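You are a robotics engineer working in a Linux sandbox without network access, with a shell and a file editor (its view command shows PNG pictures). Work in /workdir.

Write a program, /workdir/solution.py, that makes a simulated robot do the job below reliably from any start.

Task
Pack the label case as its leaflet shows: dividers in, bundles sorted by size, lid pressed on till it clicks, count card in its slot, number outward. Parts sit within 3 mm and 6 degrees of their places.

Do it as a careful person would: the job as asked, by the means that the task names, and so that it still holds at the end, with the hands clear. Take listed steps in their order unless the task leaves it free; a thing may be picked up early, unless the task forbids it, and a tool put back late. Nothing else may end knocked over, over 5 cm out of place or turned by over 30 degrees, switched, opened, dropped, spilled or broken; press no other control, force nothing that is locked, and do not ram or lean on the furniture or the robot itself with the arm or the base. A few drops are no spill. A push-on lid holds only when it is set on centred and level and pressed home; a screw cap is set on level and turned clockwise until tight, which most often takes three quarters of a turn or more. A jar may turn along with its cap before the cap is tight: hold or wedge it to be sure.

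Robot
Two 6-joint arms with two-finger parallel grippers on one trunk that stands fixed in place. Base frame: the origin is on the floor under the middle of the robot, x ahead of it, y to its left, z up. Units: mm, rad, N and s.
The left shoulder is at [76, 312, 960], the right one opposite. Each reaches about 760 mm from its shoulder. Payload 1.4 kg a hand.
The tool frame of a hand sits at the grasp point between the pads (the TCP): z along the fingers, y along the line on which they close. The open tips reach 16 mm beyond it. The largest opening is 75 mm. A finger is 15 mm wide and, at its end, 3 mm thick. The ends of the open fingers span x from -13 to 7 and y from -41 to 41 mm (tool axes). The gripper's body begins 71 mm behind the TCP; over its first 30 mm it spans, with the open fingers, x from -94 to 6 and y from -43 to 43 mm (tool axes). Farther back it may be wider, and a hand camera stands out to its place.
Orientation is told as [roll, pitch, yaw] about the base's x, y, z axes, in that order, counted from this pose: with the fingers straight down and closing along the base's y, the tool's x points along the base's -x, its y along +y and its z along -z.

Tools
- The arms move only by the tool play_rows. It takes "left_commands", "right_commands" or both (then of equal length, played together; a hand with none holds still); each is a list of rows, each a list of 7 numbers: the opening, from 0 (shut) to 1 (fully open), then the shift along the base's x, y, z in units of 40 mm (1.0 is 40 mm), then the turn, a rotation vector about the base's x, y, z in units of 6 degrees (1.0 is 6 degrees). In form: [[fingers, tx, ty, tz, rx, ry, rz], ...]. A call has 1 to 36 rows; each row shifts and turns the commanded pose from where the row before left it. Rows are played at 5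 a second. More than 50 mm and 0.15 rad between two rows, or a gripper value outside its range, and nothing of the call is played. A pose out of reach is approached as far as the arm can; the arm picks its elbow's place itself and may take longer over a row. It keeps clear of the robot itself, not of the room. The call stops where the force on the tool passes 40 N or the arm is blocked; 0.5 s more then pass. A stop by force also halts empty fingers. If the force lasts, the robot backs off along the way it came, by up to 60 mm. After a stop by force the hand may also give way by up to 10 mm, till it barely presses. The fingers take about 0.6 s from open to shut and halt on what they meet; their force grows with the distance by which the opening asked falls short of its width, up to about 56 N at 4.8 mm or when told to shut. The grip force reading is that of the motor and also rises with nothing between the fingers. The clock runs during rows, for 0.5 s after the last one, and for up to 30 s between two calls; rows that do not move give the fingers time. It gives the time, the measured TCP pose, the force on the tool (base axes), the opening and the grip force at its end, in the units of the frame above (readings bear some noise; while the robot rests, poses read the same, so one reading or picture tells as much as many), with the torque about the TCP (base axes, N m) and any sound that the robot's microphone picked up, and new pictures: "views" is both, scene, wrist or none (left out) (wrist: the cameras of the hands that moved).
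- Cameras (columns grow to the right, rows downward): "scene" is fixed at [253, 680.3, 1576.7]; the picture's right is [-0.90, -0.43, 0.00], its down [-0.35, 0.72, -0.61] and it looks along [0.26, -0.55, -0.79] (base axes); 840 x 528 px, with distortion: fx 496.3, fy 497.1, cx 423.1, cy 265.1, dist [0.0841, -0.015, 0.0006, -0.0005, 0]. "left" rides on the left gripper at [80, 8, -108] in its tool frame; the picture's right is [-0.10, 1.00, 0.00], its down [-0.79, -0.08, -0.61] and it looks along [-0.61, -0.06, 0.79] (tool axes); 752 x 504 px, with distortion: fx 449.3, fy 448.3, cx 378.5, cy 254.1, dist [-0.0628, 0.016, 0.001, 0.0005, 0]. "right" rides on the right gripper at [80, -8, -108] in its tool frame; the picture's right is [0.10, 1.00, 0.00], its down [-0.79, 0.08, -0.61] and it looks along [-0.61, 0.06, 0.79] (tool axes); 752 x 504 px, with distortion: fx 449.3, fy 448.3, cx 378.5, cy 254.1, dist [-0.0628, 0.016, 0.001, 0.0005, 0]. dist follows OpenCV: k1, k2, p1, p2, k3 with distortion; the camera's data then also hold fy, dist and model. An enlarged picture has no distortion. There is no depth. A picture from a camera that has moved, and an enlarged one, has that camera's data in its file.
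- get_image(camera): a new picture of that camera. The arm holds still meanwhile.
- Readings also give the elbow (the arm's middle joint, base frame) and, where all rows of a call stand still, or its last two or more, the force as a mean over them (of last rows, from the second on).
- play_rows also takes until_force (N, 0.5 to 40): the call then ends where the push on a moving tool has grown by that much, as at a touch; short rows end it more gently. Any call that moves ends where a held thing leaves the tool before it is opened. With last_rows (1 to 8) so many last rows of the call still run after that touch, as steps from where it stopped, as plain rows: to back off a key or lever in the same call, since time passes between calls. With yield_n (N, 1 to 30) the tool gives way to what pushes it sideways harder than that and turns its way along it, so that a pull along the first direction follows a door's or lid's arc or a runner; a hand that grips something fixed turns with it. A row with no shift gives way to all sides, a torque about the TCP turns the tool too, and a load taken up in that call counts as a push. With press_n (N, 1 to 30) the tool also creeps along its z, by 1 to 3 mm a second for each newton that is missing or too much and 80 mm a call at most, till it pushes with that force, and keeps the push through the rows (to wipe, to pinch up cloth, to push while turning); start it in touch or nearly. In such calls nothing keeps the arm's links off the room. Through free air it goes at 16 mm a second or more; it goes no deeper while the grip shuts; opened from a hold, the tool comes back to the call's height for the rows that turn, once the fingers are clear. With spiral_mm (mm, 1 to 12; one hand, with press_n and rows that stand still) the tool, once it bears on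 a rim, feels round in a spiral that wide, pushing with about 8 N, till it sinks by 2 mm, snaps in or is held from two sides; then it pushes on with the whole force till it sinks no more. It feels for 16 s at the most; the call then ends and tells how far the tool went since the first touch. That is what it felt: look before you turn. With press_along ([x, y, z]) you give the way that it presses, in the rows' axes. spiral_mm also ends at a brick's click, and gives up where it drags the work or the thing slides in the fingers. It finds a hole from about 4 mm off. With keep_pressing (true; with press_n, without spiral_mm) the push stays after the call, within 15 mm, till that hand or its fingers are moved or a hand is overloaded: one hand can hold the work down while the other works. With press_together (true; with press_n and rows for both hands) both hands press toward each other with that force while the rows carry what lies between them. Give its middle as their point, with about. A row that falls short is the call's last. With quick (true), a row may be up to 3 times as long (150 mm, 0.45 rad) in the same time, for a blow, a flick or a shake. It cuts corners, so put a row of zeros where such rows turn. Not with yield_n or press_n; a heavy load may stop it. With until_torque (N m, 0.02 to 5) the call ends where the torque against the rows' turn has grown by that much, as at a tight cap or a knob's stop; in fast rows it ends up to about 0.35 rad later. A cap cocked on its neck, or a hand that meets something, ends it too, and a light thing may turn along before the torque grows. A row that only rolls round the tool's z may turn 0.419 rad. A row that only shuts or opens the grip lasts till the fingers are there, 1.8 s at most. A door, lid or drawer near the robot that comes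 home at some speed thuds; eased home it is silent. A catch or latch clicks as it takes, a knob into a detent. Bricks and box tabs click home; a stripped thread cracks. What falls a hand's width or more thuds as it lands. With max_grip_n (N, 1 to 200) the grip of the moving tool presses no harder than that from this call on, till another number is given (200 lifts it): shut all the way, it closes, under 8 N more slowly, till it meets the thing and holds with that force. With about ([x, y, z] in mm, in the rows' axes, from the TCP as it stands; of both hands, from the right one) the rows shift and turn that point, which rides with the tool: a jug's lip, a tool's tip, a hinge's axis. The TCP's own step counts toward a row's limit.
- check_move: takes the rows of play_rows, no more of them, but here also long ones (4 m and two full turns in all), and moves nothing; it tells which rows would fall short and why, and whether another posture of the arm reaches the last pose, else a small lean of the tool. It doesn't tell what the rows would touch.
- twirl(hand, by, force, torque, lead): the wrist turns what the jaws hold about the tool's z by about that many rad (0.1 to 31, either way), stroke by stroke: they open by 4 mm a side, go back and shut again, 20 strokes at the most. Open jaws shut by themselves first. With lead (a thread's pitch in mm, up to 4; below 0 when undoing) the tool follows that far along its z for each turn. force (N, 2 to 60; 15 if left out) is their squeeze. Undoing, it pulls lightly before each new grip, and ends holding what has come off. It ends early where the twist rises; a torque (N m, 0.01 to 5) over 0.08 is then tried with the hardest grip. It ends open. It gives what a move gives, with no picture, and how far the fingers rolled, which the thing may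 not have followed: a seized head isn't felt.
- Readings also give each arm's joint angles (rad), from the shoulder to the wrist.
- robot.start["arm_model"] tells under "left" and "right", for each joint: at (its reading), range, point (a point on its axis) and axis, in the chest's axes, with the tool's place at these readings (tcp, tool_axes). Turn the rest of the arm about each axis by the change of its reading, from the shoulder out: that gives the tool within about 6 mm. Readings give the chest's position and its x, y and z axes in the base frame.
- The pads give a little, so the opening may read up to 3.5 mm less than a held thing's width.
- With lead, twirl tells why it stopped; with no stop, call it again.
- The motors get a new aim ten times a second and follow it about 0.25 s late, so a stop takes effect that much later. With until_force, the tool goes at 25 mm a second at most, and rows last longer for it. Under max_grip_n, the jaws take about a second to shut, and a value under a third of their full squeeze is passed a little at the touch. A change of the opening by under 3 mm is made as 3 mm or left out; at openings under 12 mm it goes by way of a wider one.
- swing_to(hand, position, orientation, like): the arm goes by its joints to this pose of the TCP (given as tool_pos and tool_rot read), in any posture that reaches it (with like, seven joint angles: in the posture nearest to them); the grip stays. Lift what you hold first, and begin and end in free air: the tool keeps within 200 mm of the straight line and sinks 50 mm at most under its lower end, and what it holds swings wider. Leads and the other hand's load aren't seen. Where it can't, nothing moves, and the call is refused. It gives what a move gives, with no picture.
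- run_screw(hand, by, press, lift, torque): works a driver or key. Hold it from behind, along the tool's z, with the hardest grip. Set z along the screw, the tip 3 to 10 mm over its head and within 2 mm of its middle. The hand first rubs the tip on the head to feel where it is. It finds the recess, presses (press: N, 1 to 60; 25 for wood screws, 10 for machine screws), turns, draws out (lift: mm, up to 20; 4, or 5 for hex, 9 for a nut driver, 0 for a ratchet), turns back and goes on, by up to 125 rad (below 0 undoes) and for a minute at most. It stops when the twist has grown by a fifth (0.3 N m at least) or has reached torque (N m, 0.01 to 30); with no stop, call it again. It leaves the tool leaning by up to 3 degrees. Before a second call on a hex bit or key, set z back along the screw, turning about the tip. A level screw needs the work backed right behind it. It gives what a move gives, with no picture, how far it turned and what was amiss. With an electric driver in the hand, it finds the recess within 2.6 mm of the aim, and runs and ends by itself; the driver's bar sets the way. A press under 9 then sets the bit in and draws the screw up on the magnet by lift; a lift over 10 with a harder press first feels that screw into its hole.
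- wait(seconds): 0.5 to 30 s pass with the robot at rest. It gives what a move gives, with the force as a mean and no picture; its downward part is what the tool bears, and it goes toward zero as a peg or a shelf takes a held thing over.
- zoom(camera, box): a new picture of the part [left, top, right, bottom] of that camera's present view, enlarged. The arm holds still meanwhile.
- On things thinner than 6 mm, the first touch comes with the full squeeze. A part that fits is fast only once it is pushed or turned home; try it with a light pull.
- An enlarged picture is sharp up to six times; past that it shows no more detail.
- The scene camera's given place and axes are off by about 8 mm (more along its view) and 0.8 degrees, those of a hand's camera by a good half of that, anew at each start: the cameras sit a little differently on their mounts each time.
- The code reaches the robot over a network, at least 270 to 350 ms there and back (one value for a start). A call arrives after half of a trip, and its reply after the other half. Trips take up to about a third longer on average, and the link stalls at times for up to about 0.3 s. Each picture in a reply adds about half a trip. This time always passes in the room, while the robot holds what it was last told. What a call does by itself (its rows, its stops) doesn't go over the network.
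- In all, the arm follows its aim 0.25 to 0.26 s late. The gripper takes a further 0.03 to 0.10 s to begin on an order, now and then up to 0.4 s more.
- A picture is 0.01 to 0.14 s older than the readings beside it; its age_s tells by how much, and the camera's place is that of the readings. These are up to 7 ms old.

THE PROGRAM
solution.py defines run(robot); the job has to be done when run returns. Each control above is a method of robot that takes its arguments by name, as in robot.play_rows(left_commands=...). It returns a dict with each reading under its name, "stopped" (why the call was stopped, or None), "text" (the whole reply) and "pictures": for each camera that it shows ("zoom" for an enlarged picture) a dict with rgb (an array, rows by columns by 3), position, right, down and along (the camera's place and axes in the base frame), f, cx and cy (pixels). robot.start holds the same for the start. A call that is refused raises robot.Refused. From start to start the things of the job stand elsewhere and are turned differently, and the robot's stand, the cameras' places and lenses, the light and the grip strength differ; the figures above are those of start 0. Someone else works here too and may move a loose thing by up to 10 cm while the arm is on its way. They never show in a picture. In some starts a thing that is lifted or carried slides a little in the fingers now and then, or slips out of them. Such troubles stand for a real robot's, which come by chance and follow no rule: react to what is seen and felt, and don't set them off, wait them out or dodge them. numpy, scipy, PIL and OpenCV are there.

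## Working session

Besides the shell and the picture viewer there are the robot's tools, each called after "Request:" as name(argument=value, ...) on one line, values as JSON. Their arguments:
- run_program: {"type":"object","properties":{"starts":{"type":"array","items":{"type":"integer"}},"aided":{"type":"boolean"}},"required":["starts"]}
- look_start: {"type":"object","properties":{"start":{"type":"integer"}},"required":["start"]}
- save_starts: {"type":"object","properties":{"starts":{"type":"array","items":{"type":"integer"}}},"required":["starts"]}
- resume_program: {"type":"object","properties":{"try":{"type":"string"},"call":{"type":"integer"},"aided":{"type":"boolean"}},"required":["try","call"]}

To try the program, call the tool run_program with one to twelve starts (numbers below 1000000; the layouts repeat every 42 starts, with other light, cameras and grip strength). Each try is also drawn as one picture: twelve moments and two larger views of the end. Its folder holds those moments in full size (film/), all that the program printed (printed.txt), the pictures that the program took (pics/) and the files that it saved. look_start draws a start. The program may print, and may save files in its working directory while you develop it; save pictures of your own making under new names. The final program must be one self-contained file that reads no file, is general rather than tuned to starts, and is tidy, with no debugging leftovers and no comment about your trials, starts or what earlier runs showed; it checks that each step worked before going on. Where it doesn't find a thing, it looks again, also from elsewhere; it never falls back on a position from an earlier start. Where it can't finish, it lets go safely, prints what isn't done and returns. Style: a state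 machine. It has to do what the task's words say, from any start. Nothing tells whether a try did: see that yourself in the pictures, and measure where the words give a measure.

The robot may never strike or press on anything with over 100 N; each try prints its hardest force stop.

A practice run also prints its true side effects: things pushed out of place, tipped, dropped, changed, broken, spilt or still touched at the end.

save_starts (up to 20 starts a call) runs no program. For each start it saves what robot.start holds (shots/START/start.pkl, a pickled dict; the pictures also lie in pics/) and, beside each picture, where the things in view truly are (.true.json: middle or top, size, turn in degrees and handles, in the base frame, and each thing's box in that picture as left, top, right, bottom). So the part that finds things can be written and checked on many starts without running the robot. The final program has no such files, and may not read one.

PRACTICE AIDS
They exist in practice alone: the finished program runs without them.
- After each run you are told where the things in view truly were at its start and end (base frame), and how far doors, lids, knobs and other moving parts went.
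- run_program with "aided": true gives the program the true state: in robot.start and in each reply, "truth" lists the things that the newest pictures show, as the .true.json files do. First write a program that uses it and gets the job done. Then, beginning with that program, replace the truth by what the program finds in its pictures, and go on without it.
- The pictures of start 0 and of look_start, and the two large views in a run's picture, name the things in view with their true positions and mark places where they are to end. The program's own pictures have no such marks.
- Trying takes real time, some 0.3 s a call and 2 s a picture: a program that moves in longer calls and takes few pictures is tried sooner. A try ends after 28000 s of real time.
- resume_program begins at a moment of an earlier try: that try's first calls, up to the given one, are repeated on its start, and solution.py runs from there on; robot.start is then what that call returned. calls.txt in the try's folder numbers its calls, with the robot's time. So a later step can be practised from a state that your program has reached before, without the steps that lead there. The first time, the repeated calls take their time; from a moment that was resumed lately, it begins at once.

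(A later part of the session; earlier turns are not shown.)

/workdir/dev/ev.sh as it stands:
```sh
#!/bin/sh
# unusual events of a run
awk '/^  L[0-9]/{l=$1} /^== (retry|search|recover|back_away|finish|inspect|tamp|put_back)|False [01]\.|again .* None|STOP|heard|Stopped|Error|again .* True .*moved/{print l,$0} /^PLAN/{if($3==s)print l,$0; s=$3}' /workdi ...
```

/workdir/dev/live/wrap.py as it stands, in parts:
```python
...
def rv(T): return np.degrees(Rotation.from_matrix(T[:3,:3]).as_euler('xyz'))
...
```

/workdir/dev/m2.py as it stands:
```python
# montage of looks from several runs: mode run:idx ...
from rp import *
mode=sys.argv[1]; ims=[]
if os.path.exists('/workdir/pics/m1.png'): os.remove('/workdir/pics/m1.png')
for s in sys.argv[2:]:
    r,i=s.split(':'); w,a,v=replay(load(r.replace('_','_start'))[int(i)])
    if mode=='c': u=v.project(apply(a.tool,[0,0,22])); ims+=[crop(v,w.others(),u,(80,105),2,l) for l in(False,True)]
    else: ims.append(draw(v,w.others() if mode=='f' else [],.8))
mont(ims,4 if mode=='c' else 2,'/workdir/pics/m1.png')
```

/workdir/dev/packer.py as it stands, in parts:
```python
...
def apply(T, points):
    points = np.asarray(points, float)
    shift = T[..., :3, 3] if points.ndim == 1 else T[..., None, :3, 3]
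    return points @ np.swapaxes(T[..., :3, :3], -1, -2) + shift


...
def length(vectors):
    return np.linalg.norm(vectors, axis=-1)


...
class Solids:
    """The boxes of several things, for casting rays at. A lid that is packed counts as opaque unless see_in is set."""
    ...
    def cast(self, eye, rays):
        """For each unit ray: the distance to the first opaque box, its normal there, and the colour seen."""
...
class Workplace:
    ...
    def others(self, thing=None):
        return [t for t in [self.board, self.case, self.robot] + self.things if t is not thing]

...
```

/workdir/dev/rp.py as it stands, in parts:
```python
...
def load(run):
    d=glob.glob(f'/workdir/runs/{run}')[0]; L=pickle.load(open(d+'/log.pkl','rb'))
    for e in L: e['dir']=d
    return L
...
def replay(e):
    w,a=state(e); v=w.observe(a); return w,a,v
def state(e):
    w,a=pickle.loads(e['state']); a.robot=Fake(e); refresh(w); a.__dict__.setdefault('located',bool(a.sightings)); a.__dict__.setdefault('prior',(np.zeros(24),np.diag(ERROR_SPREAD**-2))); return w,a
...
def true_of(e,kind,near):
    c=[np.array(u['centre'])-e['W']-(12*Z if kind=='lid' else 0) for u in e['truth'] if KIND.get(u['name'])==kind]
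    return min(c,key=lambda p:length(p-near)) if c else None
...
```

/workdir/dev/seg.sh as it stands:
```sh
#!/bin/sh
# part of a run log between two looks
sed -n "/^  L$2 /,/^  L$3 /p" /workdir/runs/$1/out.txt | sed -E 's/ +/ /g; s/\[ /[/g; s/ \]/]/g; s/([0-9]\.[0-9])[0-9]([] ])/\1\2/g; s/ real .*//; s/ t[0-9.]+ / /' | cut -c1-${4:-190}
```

View /workdir/runs/024_start89/film.png

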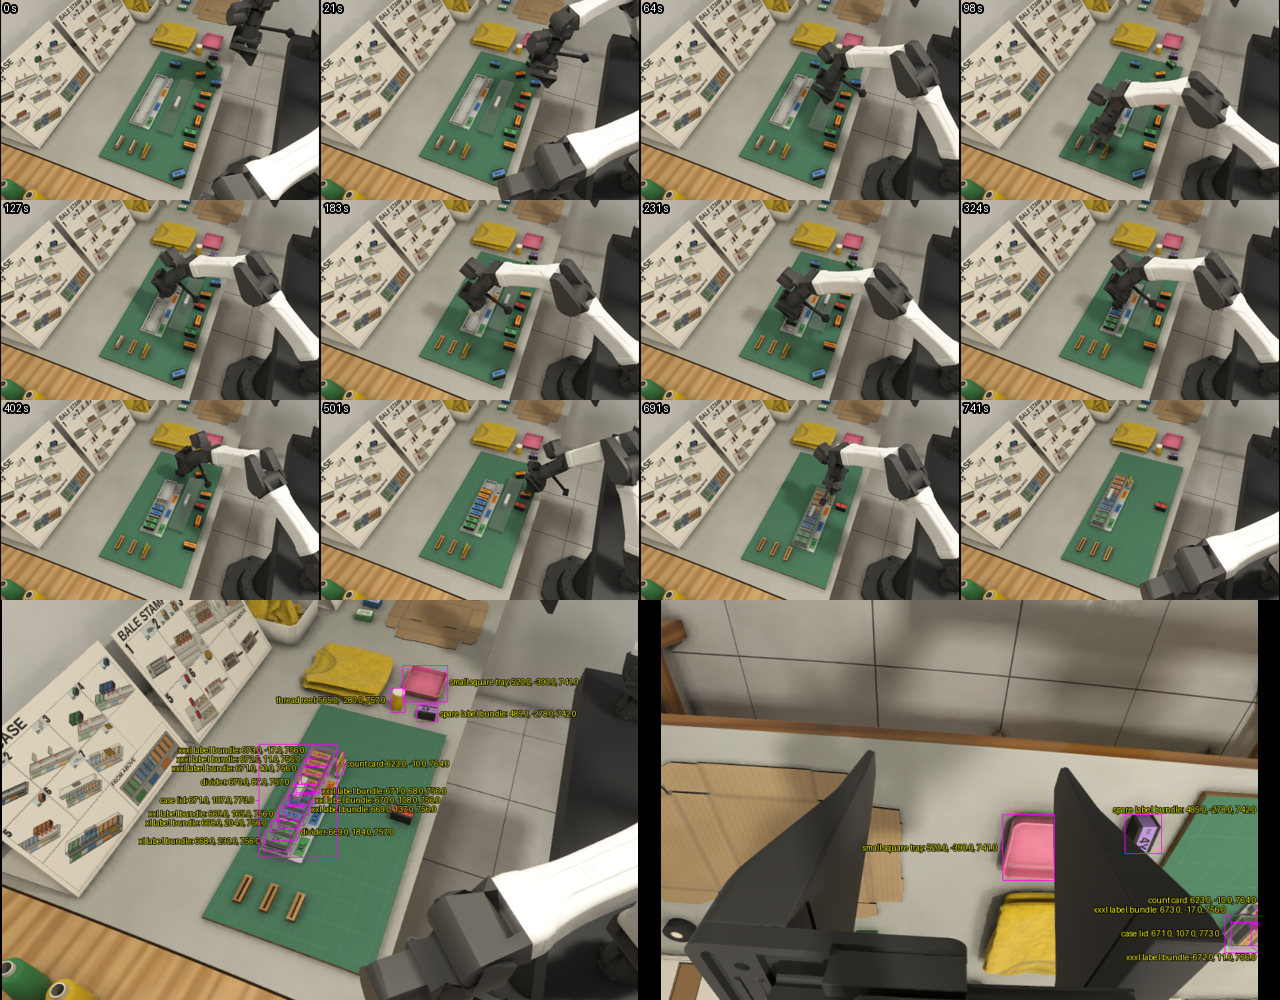

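```bash
cd /workdir/dev && cat > s2.sh <<'E'
#!/bin/sh
sh /workdir/dev/seg.sh $1 $2 $3 400 | sed -E 's/ case \[[^]]*\] [-0-9.]+//; s/; the commanded.*//; s/stopped in row//; s/the force on the tool passed its limit//; s/\(the readings[^)]*\)//' | cut -c1-${4:-200}
E
sh s2.sh 024_start94 29 36; echo; sh s2.sh 024_start94 131 136; sh ev.sh 024_start92 100 | head -8;  sh ev.sh 024_start93 100 | head -5; sh ev.sh 024_start98 100
```

```text
 L29 #96 tool [-4.8 96.1 95.4] lag -0.9 b0.63/212 c0.94/304
 again xl True 0.99/104 at [-1.6 96.5 15.9] [0. -0. -0.] moved [-1.1 0.0 -0.0] [0. -0.1 -0.1] ERR [-0. -0.4 -0.]
== choose #96
PLAN step 3 xl at [-268. 83. 10.] left w 27.8 gap 7.0 pack cost 2.8 grip [0. -27. 0.] skew 6 target [0. 125. 16.] [0. 0. -0.]
== approach #96
 #97 r n24 g75 d [-226.3 -579.5 112.2] w 74.8 0.0 F [1.5, -1.9, 0.4] 
 #98 l n36 g42 d [1.4 -463.1 -121.8] w 42.1 0.1 F [0.6, -1.4, -0.8] 
 #99 l n4 g42 d [-37.4 -29.4 -29.2] w 42.1 0.1 F [-0.6, 0.9, 1.0] 
 L30 #100 tool [-268.1 81. 64.5] lag 2.7 b0.97/74 c0.00/0
 again xl True 0.69/167 at [-267.6 82.6 7.9] [3. 20. -174.] moved [0.4 -0.7 -1.8] [-0.3 -1.1 -0.3] ERR [0.9 -0.4 -1.1]
== grasp #100
 #101 l n2 g42 d [-1.6 0.2 -10.0] w 42.1 0.1 F [0.5, -0.4, 0.9] 
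 #102 l n4 g42 d [-0.3 1.2 -22.3] w 42.1 0.1 F [0.3, 0.6, 1.4] {'until_force': 15} 
 #103 l n4 g42 d [-0.1 1.7 -23.4] w 42.1 0.0 F [-0.5, 0.6, 0.1] {'until_force': 15} 
 #104 l n4 g42 d [-0.1 1.6 -23.4] w 42.1 0.1 F [-0.1, -0.6, 0.7] {'until_force': 15} 
 #105 l n4 g42 d [-0.1 1.6 -23.4] w 42.1 0.0 F [-0.2, 0.4, 0.3] {'until_force': 15} 
== back_away #105
 #106 l n4 g42 d [0.5 -1.4 30.0] w 42.1 0.1 F [1.2, -1.6, -1.8] 
== choose #106
== survey #106
 #107 l n27 g75 d [-16.5 2.7 85.7] w 75.1 0.0 F [-0.1, 0.8, 0.1] 
 L31 #108 tool [-288.4 82.2 166.5] lag -0.9 b0.97/289 c0.86/141
 again lid False 0.12/219 at [-127.2 0.6 12.1] [0. 0. 0.] moved [0. 0. 0.] [0. 0. 0.] ERR [-20.7 52.6 0.2]
== choose #108
PLAN step 3 xl at [-268. 83. 9.] left w 27.8 gap 7.0 pack cost 4.8 grip [0. -27. 0.] skew 6 target [-0. 125. 16.] [0. 0. -0.]
== approach #108
 #109 l n27 g42 d [17.1 -0.4 -106.9] w 42.1 0.1 F [0.8, -0.1, -0.6] 
 L32 #110 tool [-270.7 81.8 59.7] lag -0.5 b0.97/72 c0.00/0
 again xl True 0.64/173 at [-267.6 81.8 7.9] [3. 21. -174.] moved [0.3 -1.3 -1.3] [0. -0.7 -0.1] ERR [1. -1.1 -1.1]
== grasp #110
 #111 l n2 g42 d [-0.6 -0.8 -8.5] w 42.1 0.1 F [0.0, 0.3, 1.0] 
 #112 l n4 g42 d [-0.2 1.1 -22.4] w 42.1 0.1 F [1.2, 0.5, 0.9] {'until_force': 15} 
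 #113 l n4 g42 d [0.2 0.9 -23.6] w 42.1 0.1 F [-0.2, -1.5, -0.1] {'until_force': 15} 
 #114 l n4 g42 d [0.2 0.9 -23.6] w 42.1 0.0 F [0.2, 0.5, 1.5] {'until_force': 15} 
 #115 l n4 g42 d [0.3 0.8 -23.5] w 42.1 0.1 F [0.1, -0.6, -0.2] {'until_force': 15} 
== back_away #115
 #116 l n4 g42 d [0.6 -1.7 30.0] w 42.1 0.1 F [-0.9, 2.0, -1.4] 
== choose #116
== survey #116
 #117 l n27 g75 d [-15.8 3.1 85.7] w 75.1 0.1 F [-0.2, -0.4, -0.5] 
 L33 #118 tool [-288.7 83.0 166.0] lag -1.6 b0.97/284 c0.85/195
== choose #118
PLAN step 3 xl at [-268. 83. 9.] left w 27.8 gap 7.0 relay cost 5.0 grip [0. 21. 180.] skew 0 target [-139. 92. 12.] [0. 0. 40.]
== approach #118
 #119 l n8 g42 d [16.0 1.2 -107.0] w 42.1 0.0 F [-0.1, 0.3, 0.8] 
 L34 #120 tool [-272.7 85.1 61.8] lag 0.6 b0.98/183 c0.75/68
 again xl True 0.86/85 at [-268.3 83.2 9.5] [2. 21. -174.] moved [-0.3 0.1 0.2] [0.9 -0.6 0.5] ERR [0.2 0.2 0.5]
== grasp #120
 #121 l n2 g42 d [0.7 -2.3 -8.5] w 42.1 0.1 F [1.9, -2.2, -1.7] 
 #122 l n4 g42 d [0.1 -1.0 -22.2] w 42.1 0.1 F [0.6, 0.1, 0.7] {'until_force': 15} 
 #123 l n2 g0 d [0. 0. 0.] w 27.0 29.4 F [1.1, -0.8, 0.8] {'max_grip_n': 35} 
 #124 l n4 g0 d [-1.0 0.8 18.6] w 27.0 29.4 F [0.5, -0.1, -0.8] 
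== carry #124
 #125 l n26 g0 d [130.5 9.6 16.0] w 27.0 29.9 F [0.5, -1.3, -0.3] 
 L35 #126 tool [-143.4 91.9 67.0] lag 1.1 b1.00/40 c0.51/173 h0.76/110 h0.93/116 off [-1.6 2.3 32.4] [1.2 -1.3 0.2] slide [-1.1 -0.0 1.2] 1.8 ERR [-0.1 0.4 -0.5]
== set_down #126
 #127 l n7 g0 d [0.4 -0.3 -25.3] w 27.0 29.4 F [-9.8, -1.7, 21.1] 
== retry #127
 #128 l n6 g0 d [0.9 3.3 30.7] w 27.0 29.8 F [0.4, -0.7, -1.9] 
== carry #128
 #129 l n4 g0 d [-0.6 -3.1 -4.4] w 27.0 29.8 F [0.1, -1.7, -0.5] 
 L36 #130 tool [-141.3 89.4 66.] lag -0.1 b1.00/38 c0.51/173 h0.80/115 h0.93/107 off [-0.4 -0.8 31.3] [-1.5 1.6 -0.3] slide [-1.5 -0.0 0.9] -0.7 ERR [0.2 1.1 -0.6]

 L131 #438 tool [-2.5 -124.7 54.9] lag 1.0 b1.00/65 c0.82/534 h0.88/116 h0.88/117 off [-0.5 -0.5 18.1] [-0.1 0.1 0.1] slide [-0.8 0.0 -0.2] -0.7 ERR [0.3 0.7 -0.8]
 #439 r n1 g0 d [0.1 0.2 -2.9] w 27.3 28.4 F [-2.2, -0.5, 0.1] 
 #440 r n1 g0 d [-0. 0.0 -2.9] w 27.3 28.6 F [-0.4, -0.1, 1.1] 
 #441 r n1 g0 d [-0. 0.0 -1.9] w 27.3 28.6 F [0.7, -0.4, 1.1] 
 L132 #442 tool [-2.4 -123.1 46.3] lag -0.0 b1.00/57 c0.88/500 h0.84/104 h0.90/105 off [-0.9 0.3 10.5] [-0.0 0.7 0.1] slide [-0.1 0.0 -1.2] -0.1 ERR [-1.4 1.2 0.5]
== release #442
 #443 r n2 g33 d [0. 0. 0.] w 33.2 0.1 F [0.4, -0.7, 0.7] 
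 #444 r n3 g33 d [-0.1 1.2 14.4] w 33.2 0.2 F [4.2, 1.6, -1.8] 
 #445 r n2 g33 d [-0.8 0.8 33.5] w 33.2 0.0 F [-4.2, -1.3, -0.5] 
== verify #445
 L133 #446 tool [-4.5 -121.5 92.1] lag -0.4 b1.00/113 c0.78/473
 again xxxl True 0.76/82 at [-1.6 -124.3 16.] [-0. -0. -0.] moved [-0.6 0.6 -0.] [-0. -0. -0.2] ERR [-1. -0.4 -0.]
== choose #446
== inspect #446
 #447 r n8 g75 d [-50.0 108.4 50.3] w 75.1 0.0 F [0.6, -0.5, -0.5] 
 L134 #448 tool [-55.9 -15.5 140.6] lag -0.4 b0.66/353 c0.77/759
 again divider True 0.93/83 at [-0.7 -20.7 17.] [0. -0. -0.] moved [0. -0.2 0.] [0.1 -0. -0.2] ERR [-1.2 -0.8 0.]
 again divider True 0.61/41 at [-1. 77. 17.] [0. -0. -0.] moved [-0.2 0.6 0.] [0. -0. -0.5] ERR [-0.4 -0. 0.]
 again xl True 0.97/40 at [-1.7 95.9 16.] [-0. 0. 0.] moved [0.2 -0.5 0.0] [-0. 0.1 0.5] ERR [-1.1 -0.1 0.]
 again xl True 0.97/61 at [-2.0 123.7 16.] [-0. -0. -0.] moved [0.0 -0.1 0.0] [-0. 0. 0.] ERR [-0.5 -0.3 -0.]
 again xxl True 0.83/78 at [-0.0 57.2 16.] [-0. -0. 0.] moved [0.1 0.3 0.] [-0. 0. 0.3] ERR [-0.5 -0.7 0.]
 again xxl True 0.96/75 at [-0.2 28.9 16.] [-0. -0. -0.] moved [0.0 0.1 -0.0] [-0. -0. 0.2] ERR [-0.6 -0.1 -0.]
 again xxl True 0.88/103 at [-1.3 -0.5 16.] [-0. -0. -1.] moved [-0.0 -0.0 0.] [-0.1 0. -0.3] ERR [-0.8 -0.5 0.]
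 again xxxl True 0.82/90 at [-1.8 -39.9 16.] [0. -0. 0.] moved [0.0 0.2 0.0] [-0. 0. 0.1] ERR [-0.2 -0.9 0.]
 again xxxl True 0.75/92 at [-1.4 -68.6 16.] [-0. -0. -0.] moved [0.0 0.0 0.0] [-0. -0. -0.2] ERR [-0.9 -0.7 -0.]
 again xxxl True 1.00/61 at [-1.8 -96.6 16.] [0. -0. 0.] moved [0.1 0.6 0.0] [0. -0. 0.2] ERR [-0.3 -0.6 0.]
 again xxxl True 0.89/80 at [-1.4 -124.8 16.] [0. -0. -0.] moved [-0.0 0.0 0.] [0. 0. 0.] ERR [-0.8 -0.9 -0.]
== choose #448
== search #448
 #449 r n6 g75 d [7.5 -14.3 9.8] w 75.1 0.0 F [0.2, 0.4, 0.7] 
 L135 #450 tool [-45.4 -30.0 151.2] lag 0.2 b0.62/395 c0.79/569
 new lid [-104.0 -52.9 12.2] [1. -0. -1.] False ERR [-0.4 -3.9 0.2]
== choose #450
== make_way #450
== choose #450
== make_way #450
== choose #450
== make_way #450
== choose #450
== fetch_case #450
== choose #450
== fetch_case #450
== choose #450
== fetch_case #450
== choose #450
PLAN step 11 lid at [-104. -53. 12.] right w 56.0 gap 7.0 pack cost 0.7 grip [0. -18. 0.] skew 0 target [-0. 0. 20.] [0. 0. 0.]
== approach #450
 #451 r n11 g70 d [-59.9 -24.6 -68.9] w 69.9 0.1 F [2.2, 1.8, -0.8] 
 L136 #452 tool [-106.0 -56.3 82.6] lag 1.0 b0.75/73 c0.77/523
L7 PLAN step 0 divider at [-33 245 13] left w 2 gap 3 pack cost 6 grip [0 -42 0] skew 11
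L38 PLAN step 3 xl at [-221 -212 12] left w 27 gap 7 pack cost 2 grip [0 -30 0] skew 0
L68 == retry #215 
L70 == retry #220 
L73 == retry #227 
L76 == retry #234 
L79 == retry #241 
L82 == retry #248 
L7 PLAN step 0 divider at [-33 245 13] left w 2 gap 7 pack cost 1 grip [0 -21 0] skew 0
L81 == put_back #253 
L82 == retry #255 
L83 == retry #258 
L84 == retry #261 
L7 PLAN step 0 divider at [-33 245 13] left w 2 gap 7 pack cost 0 grip [0 -6 0] skew 0
L58 again xxl False 0.00/147 at [-61 -276 11] [-0 0 36] ERR [66 7 -0 ]
L58 == search #177 
L59 PLAN step 6 xxl at [-127 -283 12] right w 27 gap 7 pack cost 2 grip [0 -21 0] skew 0
L106 == inspect #314 
L116 == retry #343 
L124 == retry #365 
L129 == retry #376 
L133 == retry #385 
L141 #407 t596 l n15 g0 d [0 0 0] w 55 48  {'press_n': 26, 'press_along': [0, 0, -1]} EXTRA {'heard'
L150 == inspect #440 
L151 == finish #442 
```

```bash
cd /workdir/dev && sh s2.sh 024_start92 63 71 170; echo;  sh s2.sh 024_start93 80 83 420 | cut -c1-400; sh s2.sh 024_start93 89 92 170
```

```text
 L63 #196 tool [-5.8 30.7 51.6] lag -1.8 b1.00/31 c0.96/538 h0.77/118 h0.77/118 off [-0.5 0. 14.7] [-0.0 0.1 0.0] slide [-0.3 -0.1 -0.0] -0.3 ERR [2. 1.5 -1.3]
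 #197 l n1 g0 d [0.1 0.0 -3.1] w 27.0 34.8 F [-3.0, 0.6, 0.5] 
 #198 l n1 g0 d [-0.0 -0.0 -3.1] w 27.0 34.5 F [-0.2, 0.3, 0.2] 
 #199 l n1 g0 d [-0.0 -0.0 -1.8] w 27.0 34.9 F [-1.2, 0.5, 0.4] 
 L64 #200 tool [-5.5 31.0 47.3] lag 1.2 b0.97/31 c0.96/583 h0.88/101 h0.87/101 off [-0.2 0.6 10.3] [-0.1 0.0 0.0] slide [-0.2 -0.1 -0.0] -0.3 ERR [2.3 0.8 -0.6]
== release #200
 #201 l n2 g33 d [0. 0. 0.] w 32.7 0.0 F [-1.8, 1.2, 0.3] 
 #202 l n3 g33 d [0.6 -0.7 16.4] w 32.7 0.1 F [0.0, -0.5, -1.5] 
 #203 l n2 g33 d [1.1 0.8 32.9] w 32.7 0.1 F [6.1, -2.9, -0.9] 
== verify #203
 L65 #204 tool [-3.1 30.4 93.8] lag -0.8 b1.00/64 c0.97/227
 again xxl True 1.00/89 at [0.2 31.0 15.9] [0. -0. 0.] moved [-0.6 0.6 -0.0] [0. -0.1 0.3] ERR [-0.2 1.1 -0.]
== choose #204
PLAN step 6 xxl at [0. -280. 12.] right w 27.8 gap 7.0 pack cost 5.1 grip [0. -54. 180.] skew 0 target [0. -0. 16.] [0. 0. 180.]
== approach #204
 #205 l n23 g75 d [-352.8 447.9 122.2] w 74.9 0.1 F [2.7, 2.9, 0.6] 
 #206 r n18 g42 d [310.8 286.8 -148.4] w 41.8 0.1 F [-1.5, -0.5, 1.5] 
 L66 #207 tool [-7.4 -275.8 63.6] lag 1.5 b1.00/49 c0.00/0
 again xxl True 0.97/146 at [1.0 -280.2 11.8] [0. -0. 167.] moved [0.9 -0.6 -0.1] [-0. 0.1 -0.4] ERR [0.7 -0.2 -0.1]
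== grasp #207
 #208 r n2 g42 d [0.1 -1.8 -9.5] w 41.8 0.1 F [-0.1, -0.1, -0.2] 
 #209 r n4 g42 d [-0.0 -0.1 -22.5] w 41.8 0.0 F [-0.6, -0.8, 2.1] {'until_force': 15} 
 #210 r n2 g0 d [0. 0. 0.] w 27.0 34.2 F [1.1, 0.6, 0.8] {'max_grip_n': 35} 
 #211 r n4 g0 d [0.4 0.5 18.6] w 27.0 34.9 F [0.1, -1.1, -1.0] 
== carry #211
 #212 r n14 g0 d [-0.0 283.0 20.4] w 27.0 33.8 F [4.6, 4.8, -2.0] 
 L67 #213 tool [-7.4 1.2 65.7] lag -1.8 b0.00/0 c0.95/329 h0.70/101 h0.96/68 off [-1.4 -0.7 29.1] [-0.3 6.1 -0.3] slide [2.2 -0.0 -0.4] 6.0 ERR [0. 0.1 -1.8]
== insert #213
 #214 r n1 g0 d [-1.3 -1.9 -1.3] w 27.0 34.1 F [4.1, 3.3, -2.4] 
 L68 #215 tool [-8.6 -0.8 62.8] lag -2.2 b0.00/0 c0.00/0 b0.00/0 c0.00/0 h0.00/0 h0.00/0 h0.00/0 h0.00/0 h0.00/0 h0.00/0 h0.00/0 h0.00/0 h0.00/0 h0.00/0 h0.00/0 h0.00/0 h
== retry #215
 #216 r n3 g0 d [-0.2 -0.6 12.7] w 27.0 34.1 F [4.6, 3.0, -2.0] 
 #217 r n9 g0 d [-97.7 -30.2 44.3] w 27.0 34.5 F [-0.7, 0.0, 0.3] 
 L69 #218 tool [-106.7 -32.2 124.0] lag -0.5 b0.56/274 c0.79/656 h0.91/69 h0.91/69 off [-108.9 -34.1 86.6] [-4.0 29.6 13.8] slide [2.0 -0.0 -0.5] 6.0 ERR [0.1 0.2 -1.4]
== carry #218
 #219 r n9 g0 d [97.5 32.7 -53.5] w 27.0 34.5 F [1.0, 2.0, 0.4] 
 L70 #220 tool [-9.4 0.5 67.6] lag 0.1 b0.00/0 c0.00/0 b0.00/0 c0.00/0 h0.81/70 h0.84/69 off [-0.8 -0.8 32.0] [-0.0 0.2 0.1] slide [2.1 -0.0 -0.4] 6.0 ERR [-1.8 2.5 -1.9]
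== insert #220
== retry #220
 #221 r n3 g0 d [-0.4 -0.7 15.0] w 27.0 34.6 F [1.8, 1.0, -1.2] 
 #222 r n9 g0 d [-96.9 -31.8 39.8] w 27.0 34.5 F [2.4, 1.1, -0.8] 
 L71 #223 tool [-107.3 -31.4 124.8] lag -0.4 b0.57/275 c0.79/655 h0.91/69 h0.91/69 off [-109.6 -33.1 87.4] [-4.1 29.8 14.0] slide [2.1 -0.0 -0.5] 6.0 ERR [-0.6 -0. -1.6]

 L80 #246 tool [-229.1 164.4 61.3] lag -0.1 b0.77/272 c0.71/56
 again xxxl True 0.91/163 at [-225.1 174.8 11.9] [-0. -0. 7.] moved [0.1 -1.1 -0.0] [0. -0.1 -0.1] ERR [0.4 -0.2 -0.]
== grasp #246
 #247 r n2 g42 d [0.9 2.2 -6.6] w 42.1 0.0 F [-0.4, 0.4, 0.8] 
 #248 r n4 g42 d [-0.8 4.8 -21.6] w 42.1 0.1 F [-1.6, -3.9, 1.1] {'until_force': 15} 
 #249 r n2 g0 d [0. 0. 0.] w 28.3 6.7 F [0.4, 1.9, 1.2] {'max_grip_n': 9} 
 #250 r n5 g0 d [1.4 -3.1 18.1] w 28.3 7.0 F [0.0, 0.5, -1.7] 
 #251 r n2 g0 d [0. 0. 0.] w 27.8 30.3 F [-0.5, -2.4, -0.1] {'max_grip_n': 35} 
== carry #251
 #252 r n15 g0 d [221.7 -239.3 14.4] w 27.8 29.9 F [3.8, 2.3, -0.3] 
 L81 #253 tool [-5.1 -70.2 73.2] lag 1.6 b1.00/55 c0.96/472 h0.36/135 h0.41/135 h0.40/135 h0.42/134 h0.38/125 h0.32/129 h0.37/114 h0.44/135 h0.28/138 h0.37/139 h0.42/134 h0.29/126 h0.41/134 h0.11/112 h0.18/121 h0.34/106 h0.25/156 h0.24/148 h0.31/149 off [-1.7 -1.1 34.4] [-0.1 -0.2 -0.3] slide [1.2 0.5 0.7] 0.1 ERR [2.2 2.4 -1.5]
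== put_back #253
== carry #253
 #254 r n16 g0 d [-234.3 216.1 -3.6] w 27.8 30.0 F [1.9, 5.1, -0.4] 
 L82 #255 tool [-241.9 146.3 61.0] lag -0.1 b0.96/204 c0.78/120 h0.36/136 h0.42/135 h0.43/136 h0.42/135 h0.38/127 h0.32/130 h0.41/114 h0.43/138 h0.24/143 h0.33/138 h0.40/138 h0.26/135 h0.42/136 h0.12/114 h0.18/121 h0.11/108 h0.23/161 h0.18/153 h0.33/165 off [-14.1 -27.4 26.3] [-0.1 0.0 0.2] slide [1.2 0.5 0.7] 0.1 ERR [1.2 2.4 -0.7]
== set_down #255
== retry #255
 #256 r n3 g0 d [-2.0 -2.3 14.8] w 27.8 30.0 F [0.0, 0.3, -1.0] 
== carry #256
 #257 r n6 g0 d [3.3 2.3 -12.7] w 27.8 29.8 F [1.7, 4.0, -0.7] 
 L83 #258 tool [-239.0 146.3 65.4] lag 1.8 b0.97/196 c0.80/141 h0.35/136 h0.41/137 h0.38/137 h0.41/135 h0.39/129 h0.32/130 h0.37/114 h0.41/138 h0.20/143 h0.31/137 h0.41/138 h0.25/134 h0.41/132 h0.11/114 h0.13/118 h0.37/109 h0.21/158 h0.16/153 h0.27/142 off [-11.2 -27.3 30.8] [0.0 0. 0.0] slide [1.1 0.6 0.7] 0.1 ERR [2.2 2.4 -0.2]
 L89 #276 tool [-239.7 146.2 63.6] lag 0.5 b0.97/197 c0.81/131 h0.37/136 h0.44/136 h0.43/138 h0.42/135 h0.39/126 h0.35/130 h0.41/115 h0.43/138 h0.24/140 h0.33/128 h0.42/1
== set_down #276
== retry #276
== release #276
 #277 r n2 g33 d [0. 0. 0.] w 32.7 0.1 F [0.0, -0.3, -0.7] 
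 #278 r n3 g33 d [-0.4 -2.8 14.8] w 32.7 0.1 F [-1.5, -4.1, 0.5] 
 #279 r n2 g33 d [-2.7 -7.7 33.7] w 32.7 0.0 F [1.7, 6.2, -0.4] 
== verify #279
 L90 #280 tool [-243.7 135.9 110.2] lag -0.8 b0.93/204 c0.79/325
 again xxxl True 0.90/124 at [-238.2 142.4 12.] [0. -0. 7.] moved [-1.2 -4.8 -0.] [0. -0.1 -0.6] ERR [0.4 -0.5 -0.]
== choose #280
PLAN step 8 xxxl at [-225. 36. 12.] right w 27.8 gap 7.0 pack cost 4.6 grip [0. -18. 0.] skew 0 target [0. -68. 16.] [0. 0. -0.]
== approach #280
 #281 r n11 g42 d [13.3 -100.3 -50.5] w 41.6 0.1 F [1.5, 1.9, 1.3] 
 L91 #282 tool [-230.1 35.7 65.8] lag 1.0 b0.85/305 c0.79/150
 again xxxl True 0.98/145 at [-225.3 35.1 11.9] [-0. -0. -5.] moved [0.0 -1.0 -0.0] [-0.1 -0.1 -0.1] ERR [0.2 0.1 -0.]
== grasp #282
 #283 r n2 g42 d [1.6 -1.0 -9.2] w 41.6 0.0 F [-1.0, -1.1, 1.2] 
 #284 r n4 g42 d [-0.3 0.5 -22.1] w 41.6 0.0 F [-0.9, 0.4, 0.6] {'until_force': 15} 
 #285 r n2 g0 d [0. 0. 0.] w 26.9 31.1 F [-0.4, 0.0, 0.5] {'max_grip_n': 35} 
 #286 r n4 g0 d [-0.8 0.2 18.5] w 26.9 31.3 F [0.0, 0.0, -2.1] 
== carry #286
 #287 r n13 g0 d [224.1 -103.4 16.2] w 26.9 31.0 F [3.7, 2.2, -0.6] 
 L92 #288 tool [-3.1 -70.1 71.1] lag -0.1 b1.00/53 c0.96/482 h0.92/128 h0.98/130 off [1.5 -2.2 32.2] [0.0 -0.5 -0.2] slide [-0.5 -0.0 1.6] -0.5 ERR [0.5 0.9 -0.8]
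```

```bash
cd /workdir/dev && sh s2.sh 024_start98 107 142 170 | grep -v '^ #' | sed -E 's/tool \[[^]]*\] //; s/ b[0-9.]+\/[0-9]+//'; grep -n 'lid' ../runs/024_start105/out.txt | head -4 | cut -c1-150
```

```text
 L107 #317 lag -0.0 c0.75/861
 again divider True 0.83/83 at [-0.9 -19.6 17.] [0. -0. 0.] moved [-0. 0.4 0.] [0.2 -0. 0.2] ERR [-0.3 0.4 0.]
 again divider True 0.94/53 at [-0.9 76.6 17.] [-0. -0. -0.] moved [0. -0.0 -0.] [-0. -0. -0.1] ERR [-0.3 0.7 -0.]
 again xl True 0.94/79 at [-1.6 96.4 16.] [-0. -0. -0.] moved [0.0 -0.1 0.] [-0. 0. -0.4] ERR [-0.1 0.4 -0.]
 again xl True 0.95/74 at [-2.0 124.5 16.] [-0. 0. -0.] moved [-0.0 -0.0 0.0] [-0. -0. 0.1] ERR [-0.4 0.5 -0.]
 again xxl True 0.88/91 at [-0.8 57.4 16.] [-0. -0. -0.] moved [-0.1 0.5 -0.] [-0.1 -0. 0.2] ERR [-0.3 0.4 -0.]
 again xxl True 0.82/94 at [-0.6 28.3 16.] [-0. -0. -0.] moved [0.1 0.0 0.0] [-0.1 0. 0.1] ERR [-0.1 0.3 0.]
 again xxl True 0.82/76 at [-2.1 -0.0 16.] [-0. -0. -0.] moved [-0.0 0.4 0.0] [0. -0.1 -0.1] ERR [-0.6 -0. 0.]
 again xxxl True 0.91/105 at [-0.9 -39.3 16.] [0. -0. 0.] moved [-0.0 0.3 0.] [0.1 -0. 0.1] ERR [-0.4 0.6 0.]
 again xxxl True 0.88/86 at [-1.4 -68.7 16.] [0. -0. -0.] moved [0.0 0.3 0.0] [0.1 -0. -0.3] ERR [-0.8 0.2 -0.]
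 again xxxl True 0.98/47 at [-2.1 -96.8 16.] [-0. -0. -0.] moved [-0.0 1.6 0.0] [-0. -0. -0.6] ERR [-0.5 0.2 -0.]
 again xxxl True 0.92/75 at [-1.4 -124.8 16.] [0. -0. -0.] moved [-0.0 0.0 0.0] [0. -0.1 -0.2] ERR [-0.8 0.1 0.]
== choose #317
PLAN step 11 lid at [-128. 1. 12.] left w 56.0 gap 7.0 pack cost 0.5 grip [0. -3. 0.] skew 0 target [0. 0. 20.] [0. 0. -0.]
== approach #317
 L108 #319 lag -0.8 c0.85/384
 again lid True 0.63/381 at [-127.3 0.1 12.1] [0. -1. -0.] moved [0.1 -0.6 -0.0] [0.2 -1.2 -0.4] ERR [0.2 0.1 0.1]
== grasp #319
== carry #323
 L109 #325 lag -0.7 c0.64/677 h0.60/253 h0.65/269 off [-0.9 0.8 28.2] [-0.2 0.2 0.0] slide [-0.6 -0.0 3.2] -0.1 ERR [1.8 -0.1 -3.6]
== insert #325
 L110 #327 lag 0.3 c0.71/629 h0.59/291 h0.57/284 off [-0.7 1.1 29.3] [0.4 1.6 0.1] slide [0.7 -0.1 2.2] 1.9 ERR [0.2 -0.9 -2.5]
 L111 #329 lag -0.9 c0.53/647 h0.77/404 h0.78/402 off [-0.1 1.7 15.1] [-0.1 -2.5 -0.1] slide [-0.1 -0.0 1.1] -1.0 ERR [1.3 -0.9 -0.6]
 L112 #331 lag 0.8 c0.54/637 h0.79/299 h0.77/308 off [0.6 -2.0 16.1] [0.8 -0.1 0.0] slide [0.0 0.1 1.1] -0.7 ERR [1.5 -0.7 -1.6]
 L113 #333 lag -1.3 c0.58/681 h0.80/321 h0.73/324 off [-1.8 0.7 11.5] [-1.1 1.9 -0.3] slide [0.2 -0.0 2.2] 0.8 ERR [1.2 -0.5 -2.3]
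 L114 #335 lag -0.5 c0.58/613 h0.75/448 h0.76/455 off [1.2 0.9 15.4] [0.1 -0.6 0.1] slide [0.2 -0.3 1.7] 0.2 ERR [0.9 -1.3 -1.3]
 L115 #337 lag 0.8 c0.57/601 h0.70/362 h0.72/419 off [2.4 -0.4 15.1] [0.6 -0.0 0.6] slide [-0.2 -0.0 2.9] 0.5 ERR [1.4 -1.3 -2.6]
 L116 #343 lag 5.3 c0.54/670 h0.78/305 h0.71/305 off [-0.6 -0.7 6.0] [-0.5 -0.1 -0.3] slide [-0.2 -0.3 2.7] 0.4 ERR [1.4 -0.3 -2.8]
== retry #343
== carry #344
 L117 #346 lag -1.1 c0.64/754 h0.66/262 h0.67/262 off [-2.1 1.3 30.0] [-0.1 0.3 -0.6] slide [0.2 -0.3 2.0] 0.5 ERR [0.6 -1.3 -1.8]
== insert #346
 L118 #348 lag 0.8 c0.74/599 h0.51/286 h0.70/256 off [1.4 -1.2 28.9] [-0.2 -0.3 -0.1] slide [-0.0 -0.2 2.3] 0.2 ERR [1.4 -1.6 -2.8]
 L119 #350 lag 1.1 c0.54/642 h0.78/376 h0.78/377 off [-0.0 -0.2 17.2] [-0.0 -1.1 -0.0] slide [-0.2 -0.2 1.5] -0.7 ERR [1.6 -1.6 -1.6]
 L120 #352 lag 0.6 c0.55/657 h0.73/290 h0.74/294 off [-0.0 -1.0 16.1] [0.9 -0.7 0.2] slide [-0.0 -0.0 0.8] -1.2 ERR [0.7 -1.1 -0.7]
 L121 #354 lag -0.0 c0.57/687 h0.72/361 h0.71/366 off [-0.6 -0.5 12.3] [-0.2 1.2 -0.1] slide [-0.7 -0. 3.5] 0.2 ERR [2.4 0.2 -3.5]
 L122 #356 lag -1.0 c0.62/689 h0.74/322 h0.72/324 off [-2.4 2.4 15.2] [0.5 -0.7 -0.1] slide [-0.4 -0.1 1.7] -1.1 ERR [1.3 -1. -1.6]
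 L123 #358 lag 1.1 c0.55/688 h0.68/403 h0.69/400 off [-1.3 -1.9 16.8] [-0.5 0.4 -0.4] slide [0.0 -0.1 1.6] -0.3 ERR [1.5 -0.7 -1.9]
 L124 #365 lag 5.1 c0.57/676 h0.78/300 h0.78/301 off [-1.2 -0.0 6.6] [-0.6 0.8 -0.1] slide [-0. -0.3 2.4] 0.5 ERR [1.9 -0.8 -3.2]
== retry #365
== carry #366
 L125 #368 lag -0.3 c0.69/638 h0.60/281 h0.53/284 off [-1.1 1.6 30.9] [0.1 0.9 0.0] slide [0.5 -0.1 1.4] 0.9 ERR [0.7 -1.8 -0.9]
== insert #368
 L126 #370 lag -1.0 c0.60/798 h0.60/286 h0.65/241 off [-0.0 0.6 26.0] [0.2 -0.1 -0.0] slide [0.2 -0.3 1.9] 0.5 ERR [0.9 -1.8 -2.7]
 L127 #372 lag 0.4 c0.66/616 h0.70/428 h0.74/426 off [0.3 -1.2 18.3] [0.0 1.9 -0.1] slide [1.1 -0.2 0.7] 2.3 ERR [0.2 -0.6 -0.4]
 L128 #374 lag -0.7 c0.59/611 h0.73/409 h0.68/418 off [2.0 3.4 13.9] [-0.3 -1.7 -0.5] slide [-0.0 -0.3 2.1] 0.0 ERR [0.7 -1.1 0.1]
 L129 #376 lag 0.3 c0.47/774 c0.15/696 c0.14/716 c0.14/709 h0.55/411 h0.60/458 off [5.0 0.3 12.9] [0.4 -0.7 0.3] slide [-0.4 -0.1 2.8] 0.1 E
== retry #376
 L130 #379 lag -0.1 c0.66/831 h0.19/232 h0.73/401 off [-57.3 1.7 88.5] [-0.4 -0.8 -0.3] slide [1.5 -0.1 8.9] 0.6 ERR [-0.8 -1.1 -0.3]
== carry #379
 L131 #381 lag -0.4 c0.66/607 h0.50/331 h0.67/297 off [-0.7 -0.9 28.4] [0.1 -1.4 0.0] slide [-0.0 -0.2 12.0] -0.9 ERR [1.2 -0.2 -3.4]
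== insert #381
 L132 #383 lag 0.4 c0.72/599 h0.52/328 h0.56/329 off [-0.0 -0.6 29.5] [-0.0 0.6 0.1] slide [0.6 -0.2 11.0] 0.0 ERR [1.1 -0.1 -2.3]
 L133 #385 lag -0.0 c0.48/644 c0.42/663 c0.39/668 c0.42/665 h0.57/394 h0.57/396 off [-1.0 -0.4 14.2] [-0. 0.7 -0.1] slide [1.0 -0.3 11.6] 0
== retry #385
 L134 #388 lag -0.8 c0.66/855 h0.53/259 h0.66/262 off [-53.4 2.8 86.9] [-0.7 -1.0 0.0] slide [1.0 -0.0 10.3] 0.6 ERR [0.2 -1. -0.9]
== carry #388
 L135 #390 lag -0.7 c0.64/699 h0.62/313 h0.59/319 off [-1.8 -0.8 29.6] [0.3 -0.9 -0.5] slide [0.3 -0.2 11.5] -0.5 ERR [1. -0.6 -2.2]
== insert #390
 L136 #392 lag 0.4 c0.80/584 h0.40/299 h0.42/299 off [-0.9 -0.8 32.0] [0.0 2.3 -0.0] slide [2.3 -0.3 8.2] 2.2 ERR [-0.7 -0.1 0.2]
 L137 #394 lag -1.3 c0.62/637 h0.41/330 h0.59/283 off [3.0 1.9 23.] [-0.0 -2.9 -0.0] slide [0.0 -0.2 12.1] -0.8 ERR [1.8 -1.1 -2.8]
 L138 #396 lag 0.0 c0.69/606 h0.49/328 h0.48/329 off [-0.0 -1.1 27.9] [-0.0 -0.4 -0.0] slide [0.0 -0.2 11.9] -0.9 ERR [2. -1. -2.8]
 L139 #398 lag 0.1 c0.52/657 h0.60/444 h0.65/391 off [-0.0 0.2 15.2] [-0.2 -0.0 -0.0] slide [-0.0 -0.3 12.2] -0.9 ERR [2. -0.2 -3.5]
 L140 #400 lag -0.0 c0.48/657 c0.44/658 c0.45/673 c0.44/656 h0.74/367 h0.72/360 off [0.3 1.0 14.9] [0.3 -0.4 0.1] slide [-0.0 -0.2 11.6] -1.
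 L141 #406 lag -0.2 c0.64/653 h0.66/236 h0.64/281 off [0.3 0.3 1.6] [-0.7 0.1 -0.5] slide [0.4 -0.3 11.1] -1.0 ERR [1.4 -1. -2.2]
== press #406
== release #408
== verify #411
 L142 #412 lag -0.3 c0.23/610 c0.15/369 c0.40/509 c0.08/653
7:  new lid [ 72.86 -78.77  12.32] [-0.  0. -0.] False  ERR [200.5 -78.8   0.3]
80:  L10 #28 tool [-12.46 -20.72  68.32] lag -0.0 case [-0.25 -1.86] 0.01 b1.00/62 c0.96/828 h0.70/63 h0.89/56 off [-9.86  1.68 30.24] [0.81 0.19 0.27
83:  L11 #30 tool [ -5.75 -23.65  53.67] lag -0.4 case [-0.12 -1.62] 0.03 b1.00/57 c0.96/804 h0.56/62 h0.82/57 off [-3.18 -1.71 15.6 ] [ 0.37 -0.06 -0
85:  L12 #32 tool [ -3.09 -22.18  55.44] lag 0.1 case [-0.16 -1.89] 0.03 b1.00/57 c0.97/779 h0.53/62 h0.84/57 off [-0.47 -0.18 17.38] [-0.11 -0.07 -0.
```

```bash
cd /workdir/dev && python m2.py f 024_92:68 024_93:81 024_98:142 024_105:0
```

```text
(no output)
```

View /workdir/pics/m1.png

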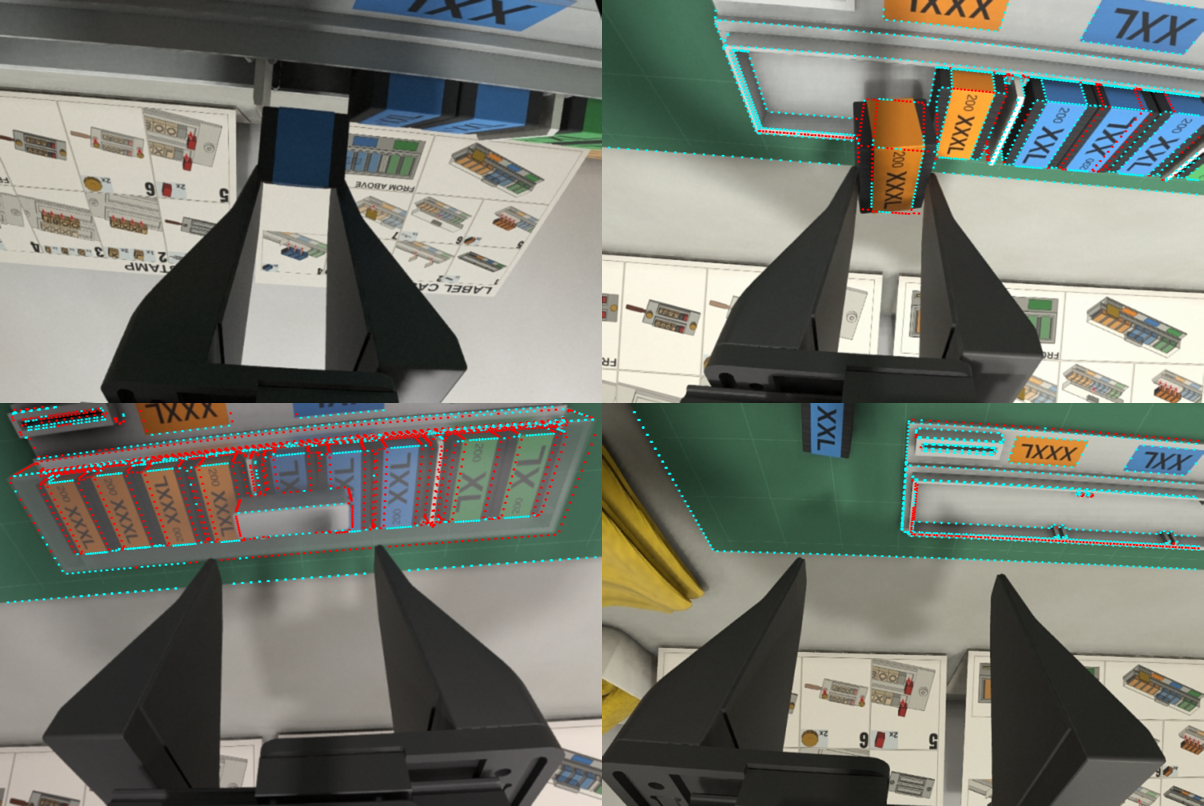

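```bash
cd /workdir/dev && cat > q.py <<'E'
from rp import *
L=load('024_start92'); e=L[68]; w,a,v=replay(e); print(v.eye, rv(a.tool))
for t in w.others():
    s=w.held.middle-v.eye; d=Solids([t]).cast(v.eye,(s/length(s))[None])[0]
    if np.isfinite(d[0]): print(t.kind,t.middle,d,length(s))
print([ (t.kind,t.middle) for t in w.things if t.kind=='lid'])
print(apply(a.tool,HAND_BULK).min(0))
for i in (9,10,60,69,100): print(i,true_of(L[i],'lid',np.zeros(3)))
L=load('024_start98'); e=L[142]; w,a=state(e); t0=a.tool; print(w.case.middle,true_of(e,'lid',np.zeros(3)))
E
python q.py; sh s2.sh 024_start98 141 146 170;  grep PLAN ../runs/024_start93/out.txt | sed -n 9p
```

```text
[-135.95   -6.76   46.76] [-179.81   59.54 -179.55]
xxl [ 0.25 -0.83 43.14] [113.95] 136.3696677690569
lid [-127.59    0.38   12.16] [1.8] 136.3696677690569
[('lid', array([-127.59,    0.38,   12.16]))]
[-166.13  -46.38   35.75]
9 [-127.6    0.    12. ]
10 [-127.6    0.    12. ]
60 [-127.6    0.    12. ]
69 [-127.6    0.    12. ]
100 [-127.6    0.    12. ]
[-0.56 -0.31  0.  ] [-0.6  0.  21. ]
 L141 #406 tool [0.4 0.1 71.4] lag -0.2 b1.00/72 c0.64/653 h0.66/236 h0.64/281 off [0.3 0.3 1.6] [-0.7 0.1 -0.5] slide [0.4 -0.3 11.1] -1.0 ERR [1.4 -1. -2.2]
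== press #406
 #407 l n15 g0 d [0. 0. 0.] w 55.0 48.9 F [2.6, -1.9, 25.4] {'press_n': 26, 'press_along': [0, 0, -1]} EXTRA {'heard': 'snap'}
 #408 l n12 g0 d [0. 0. 0.] w 55.0 48.9 F [-3.3, 1.8, 1.8] {'press_n': 1, 'press_along': [0, 0, -1]} 
== release #408
 #409 l n2 g61 d [0. 0. 0.] w 61.0 0.0 F [-3.0, 1.8, -0.7] 
 #410 l n3 g61 d [-1.4 0.5 13.4] w 61.0 0.1 F [6.9, -3.5, -0.2] 
 #411 l n2 g61 d [-1.0 0.8 32.3] w 61.0 0.1 F [-5.5, 4.5, -1.0] 
== verify #411
 L142 #412 tool [-2.3 0.8 111.8] lag -0.3 b1.00/112 c0.23/610 c0.15/369 c0.40/509 c0.08/653
 again lid True 0.54/378 at [-1.0 -1.9 19.8] [-0. 1. 0.] moved [-0.4 -1.6 -0.3] [-0.2 1. 0.1] ERR [-0.4 -2. -1.1]
== choose #412
== present_slot #412
== choose #412
== present_slot #412
== choose #412
== present_slot #412
== choose #412
PLAN step 12 card at [-88. 245. 20.] left w 2.0 gap 7.0 pack cost 0.7 grip [0. -12. 180.] skew 0 target [-51. -116. 24.] [0. 0. 90.]
== approach #412
 #413 l n21 g16 d [-86.3 253.8 -38.2] w 16.4 0.1 F [0.6, 0.4, 1.2] 
 L143 #414 tool [-90.3 247.5 72.5] lag -1.2 b0.58/544 c0.96/69
 again card True 0.93/57 at [-87.6 245. 20.] [0. 0. 90.] moved [0. 0. 0.] [0. 0. 0.] ERR [0. 0. 0.]
== grasp #414
 #415 l n2 g16 d [1.4 1.1 -8.5] w 16.4 0.0 F [-0.6, 0.1, 0.9] 
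 #416 l n4 g16 d [0.0 -0.2 -22.0] w 16.4 0.2 F [-0.3, -0.4, 0.8] {'until_force': 15} 
 #417 l n2 g0 d [0. 0. 0.] w 1.0 49.7 F [1.6, -0.1, 0.7] {'max_grip_n': 200} 
 #418 l n3 g0 d [-0.1 0.8 17.6] w 1.0 49.9 F [-0.2, 1.0, -1.0] 
== carry #418
 #419 l n17 g0 d [34.4 -373.3 21.7] w 1.0 50.5 F [0.5, -0.8, 1.3] 
 L144 #420 tool [-49.2 -113.2 79.6] lag 0.8 b1.00/94 c0.67/87 h0.94/35 h0.94/34 off [2.2 0.4 32.9] [0.1 -0.3 0.3] slide [-1.2 -0.0 -0.5] -0.2 ERR [-0.5 -0.1 -1.]
== insert #420
 #421 l n5 g0 d [-2.3 -0.6 -17.2] w 1.0 50.5 F [0.8, -1.0, -0.1] 
 L145 #422 tool [-51.6 -111.6 60.6] lag -0.8 b0.99/84 c0.78/92 h0.97/35 h0.97/33 off [0.0 2.7 13.9] [0.4 -0.2 0.2] slide [-1.2 -0.0 -0.5] -0.2 ERR [-0. -0.4 -0.1]
 #423 l n1 g0 d [-1.0 -1.6 0.2] w 1.0 50.2 F [2.3, -2.2, -1.0] 
 L146 #424 tool [-51.7 -112.5 59.2] lag -1.8 b0.99/85 c0.90/88 h0.89/35 h0.94/33 off [-0.0 1.9 12.6] [0.2 -0.2 -0.0] slide [-1.2 -0.0 -0.5] -0.2 ERR [-0.1 -0.3 -0.4]
PLAN step 8 xxxl at [-225.  176.   12.] right w 27.8 gap 7.0 pack cost 4.51 grip [  0. -21.   0.] skew 11 target [ -0. -69.  16.] [ 0.  0. -0.]
```

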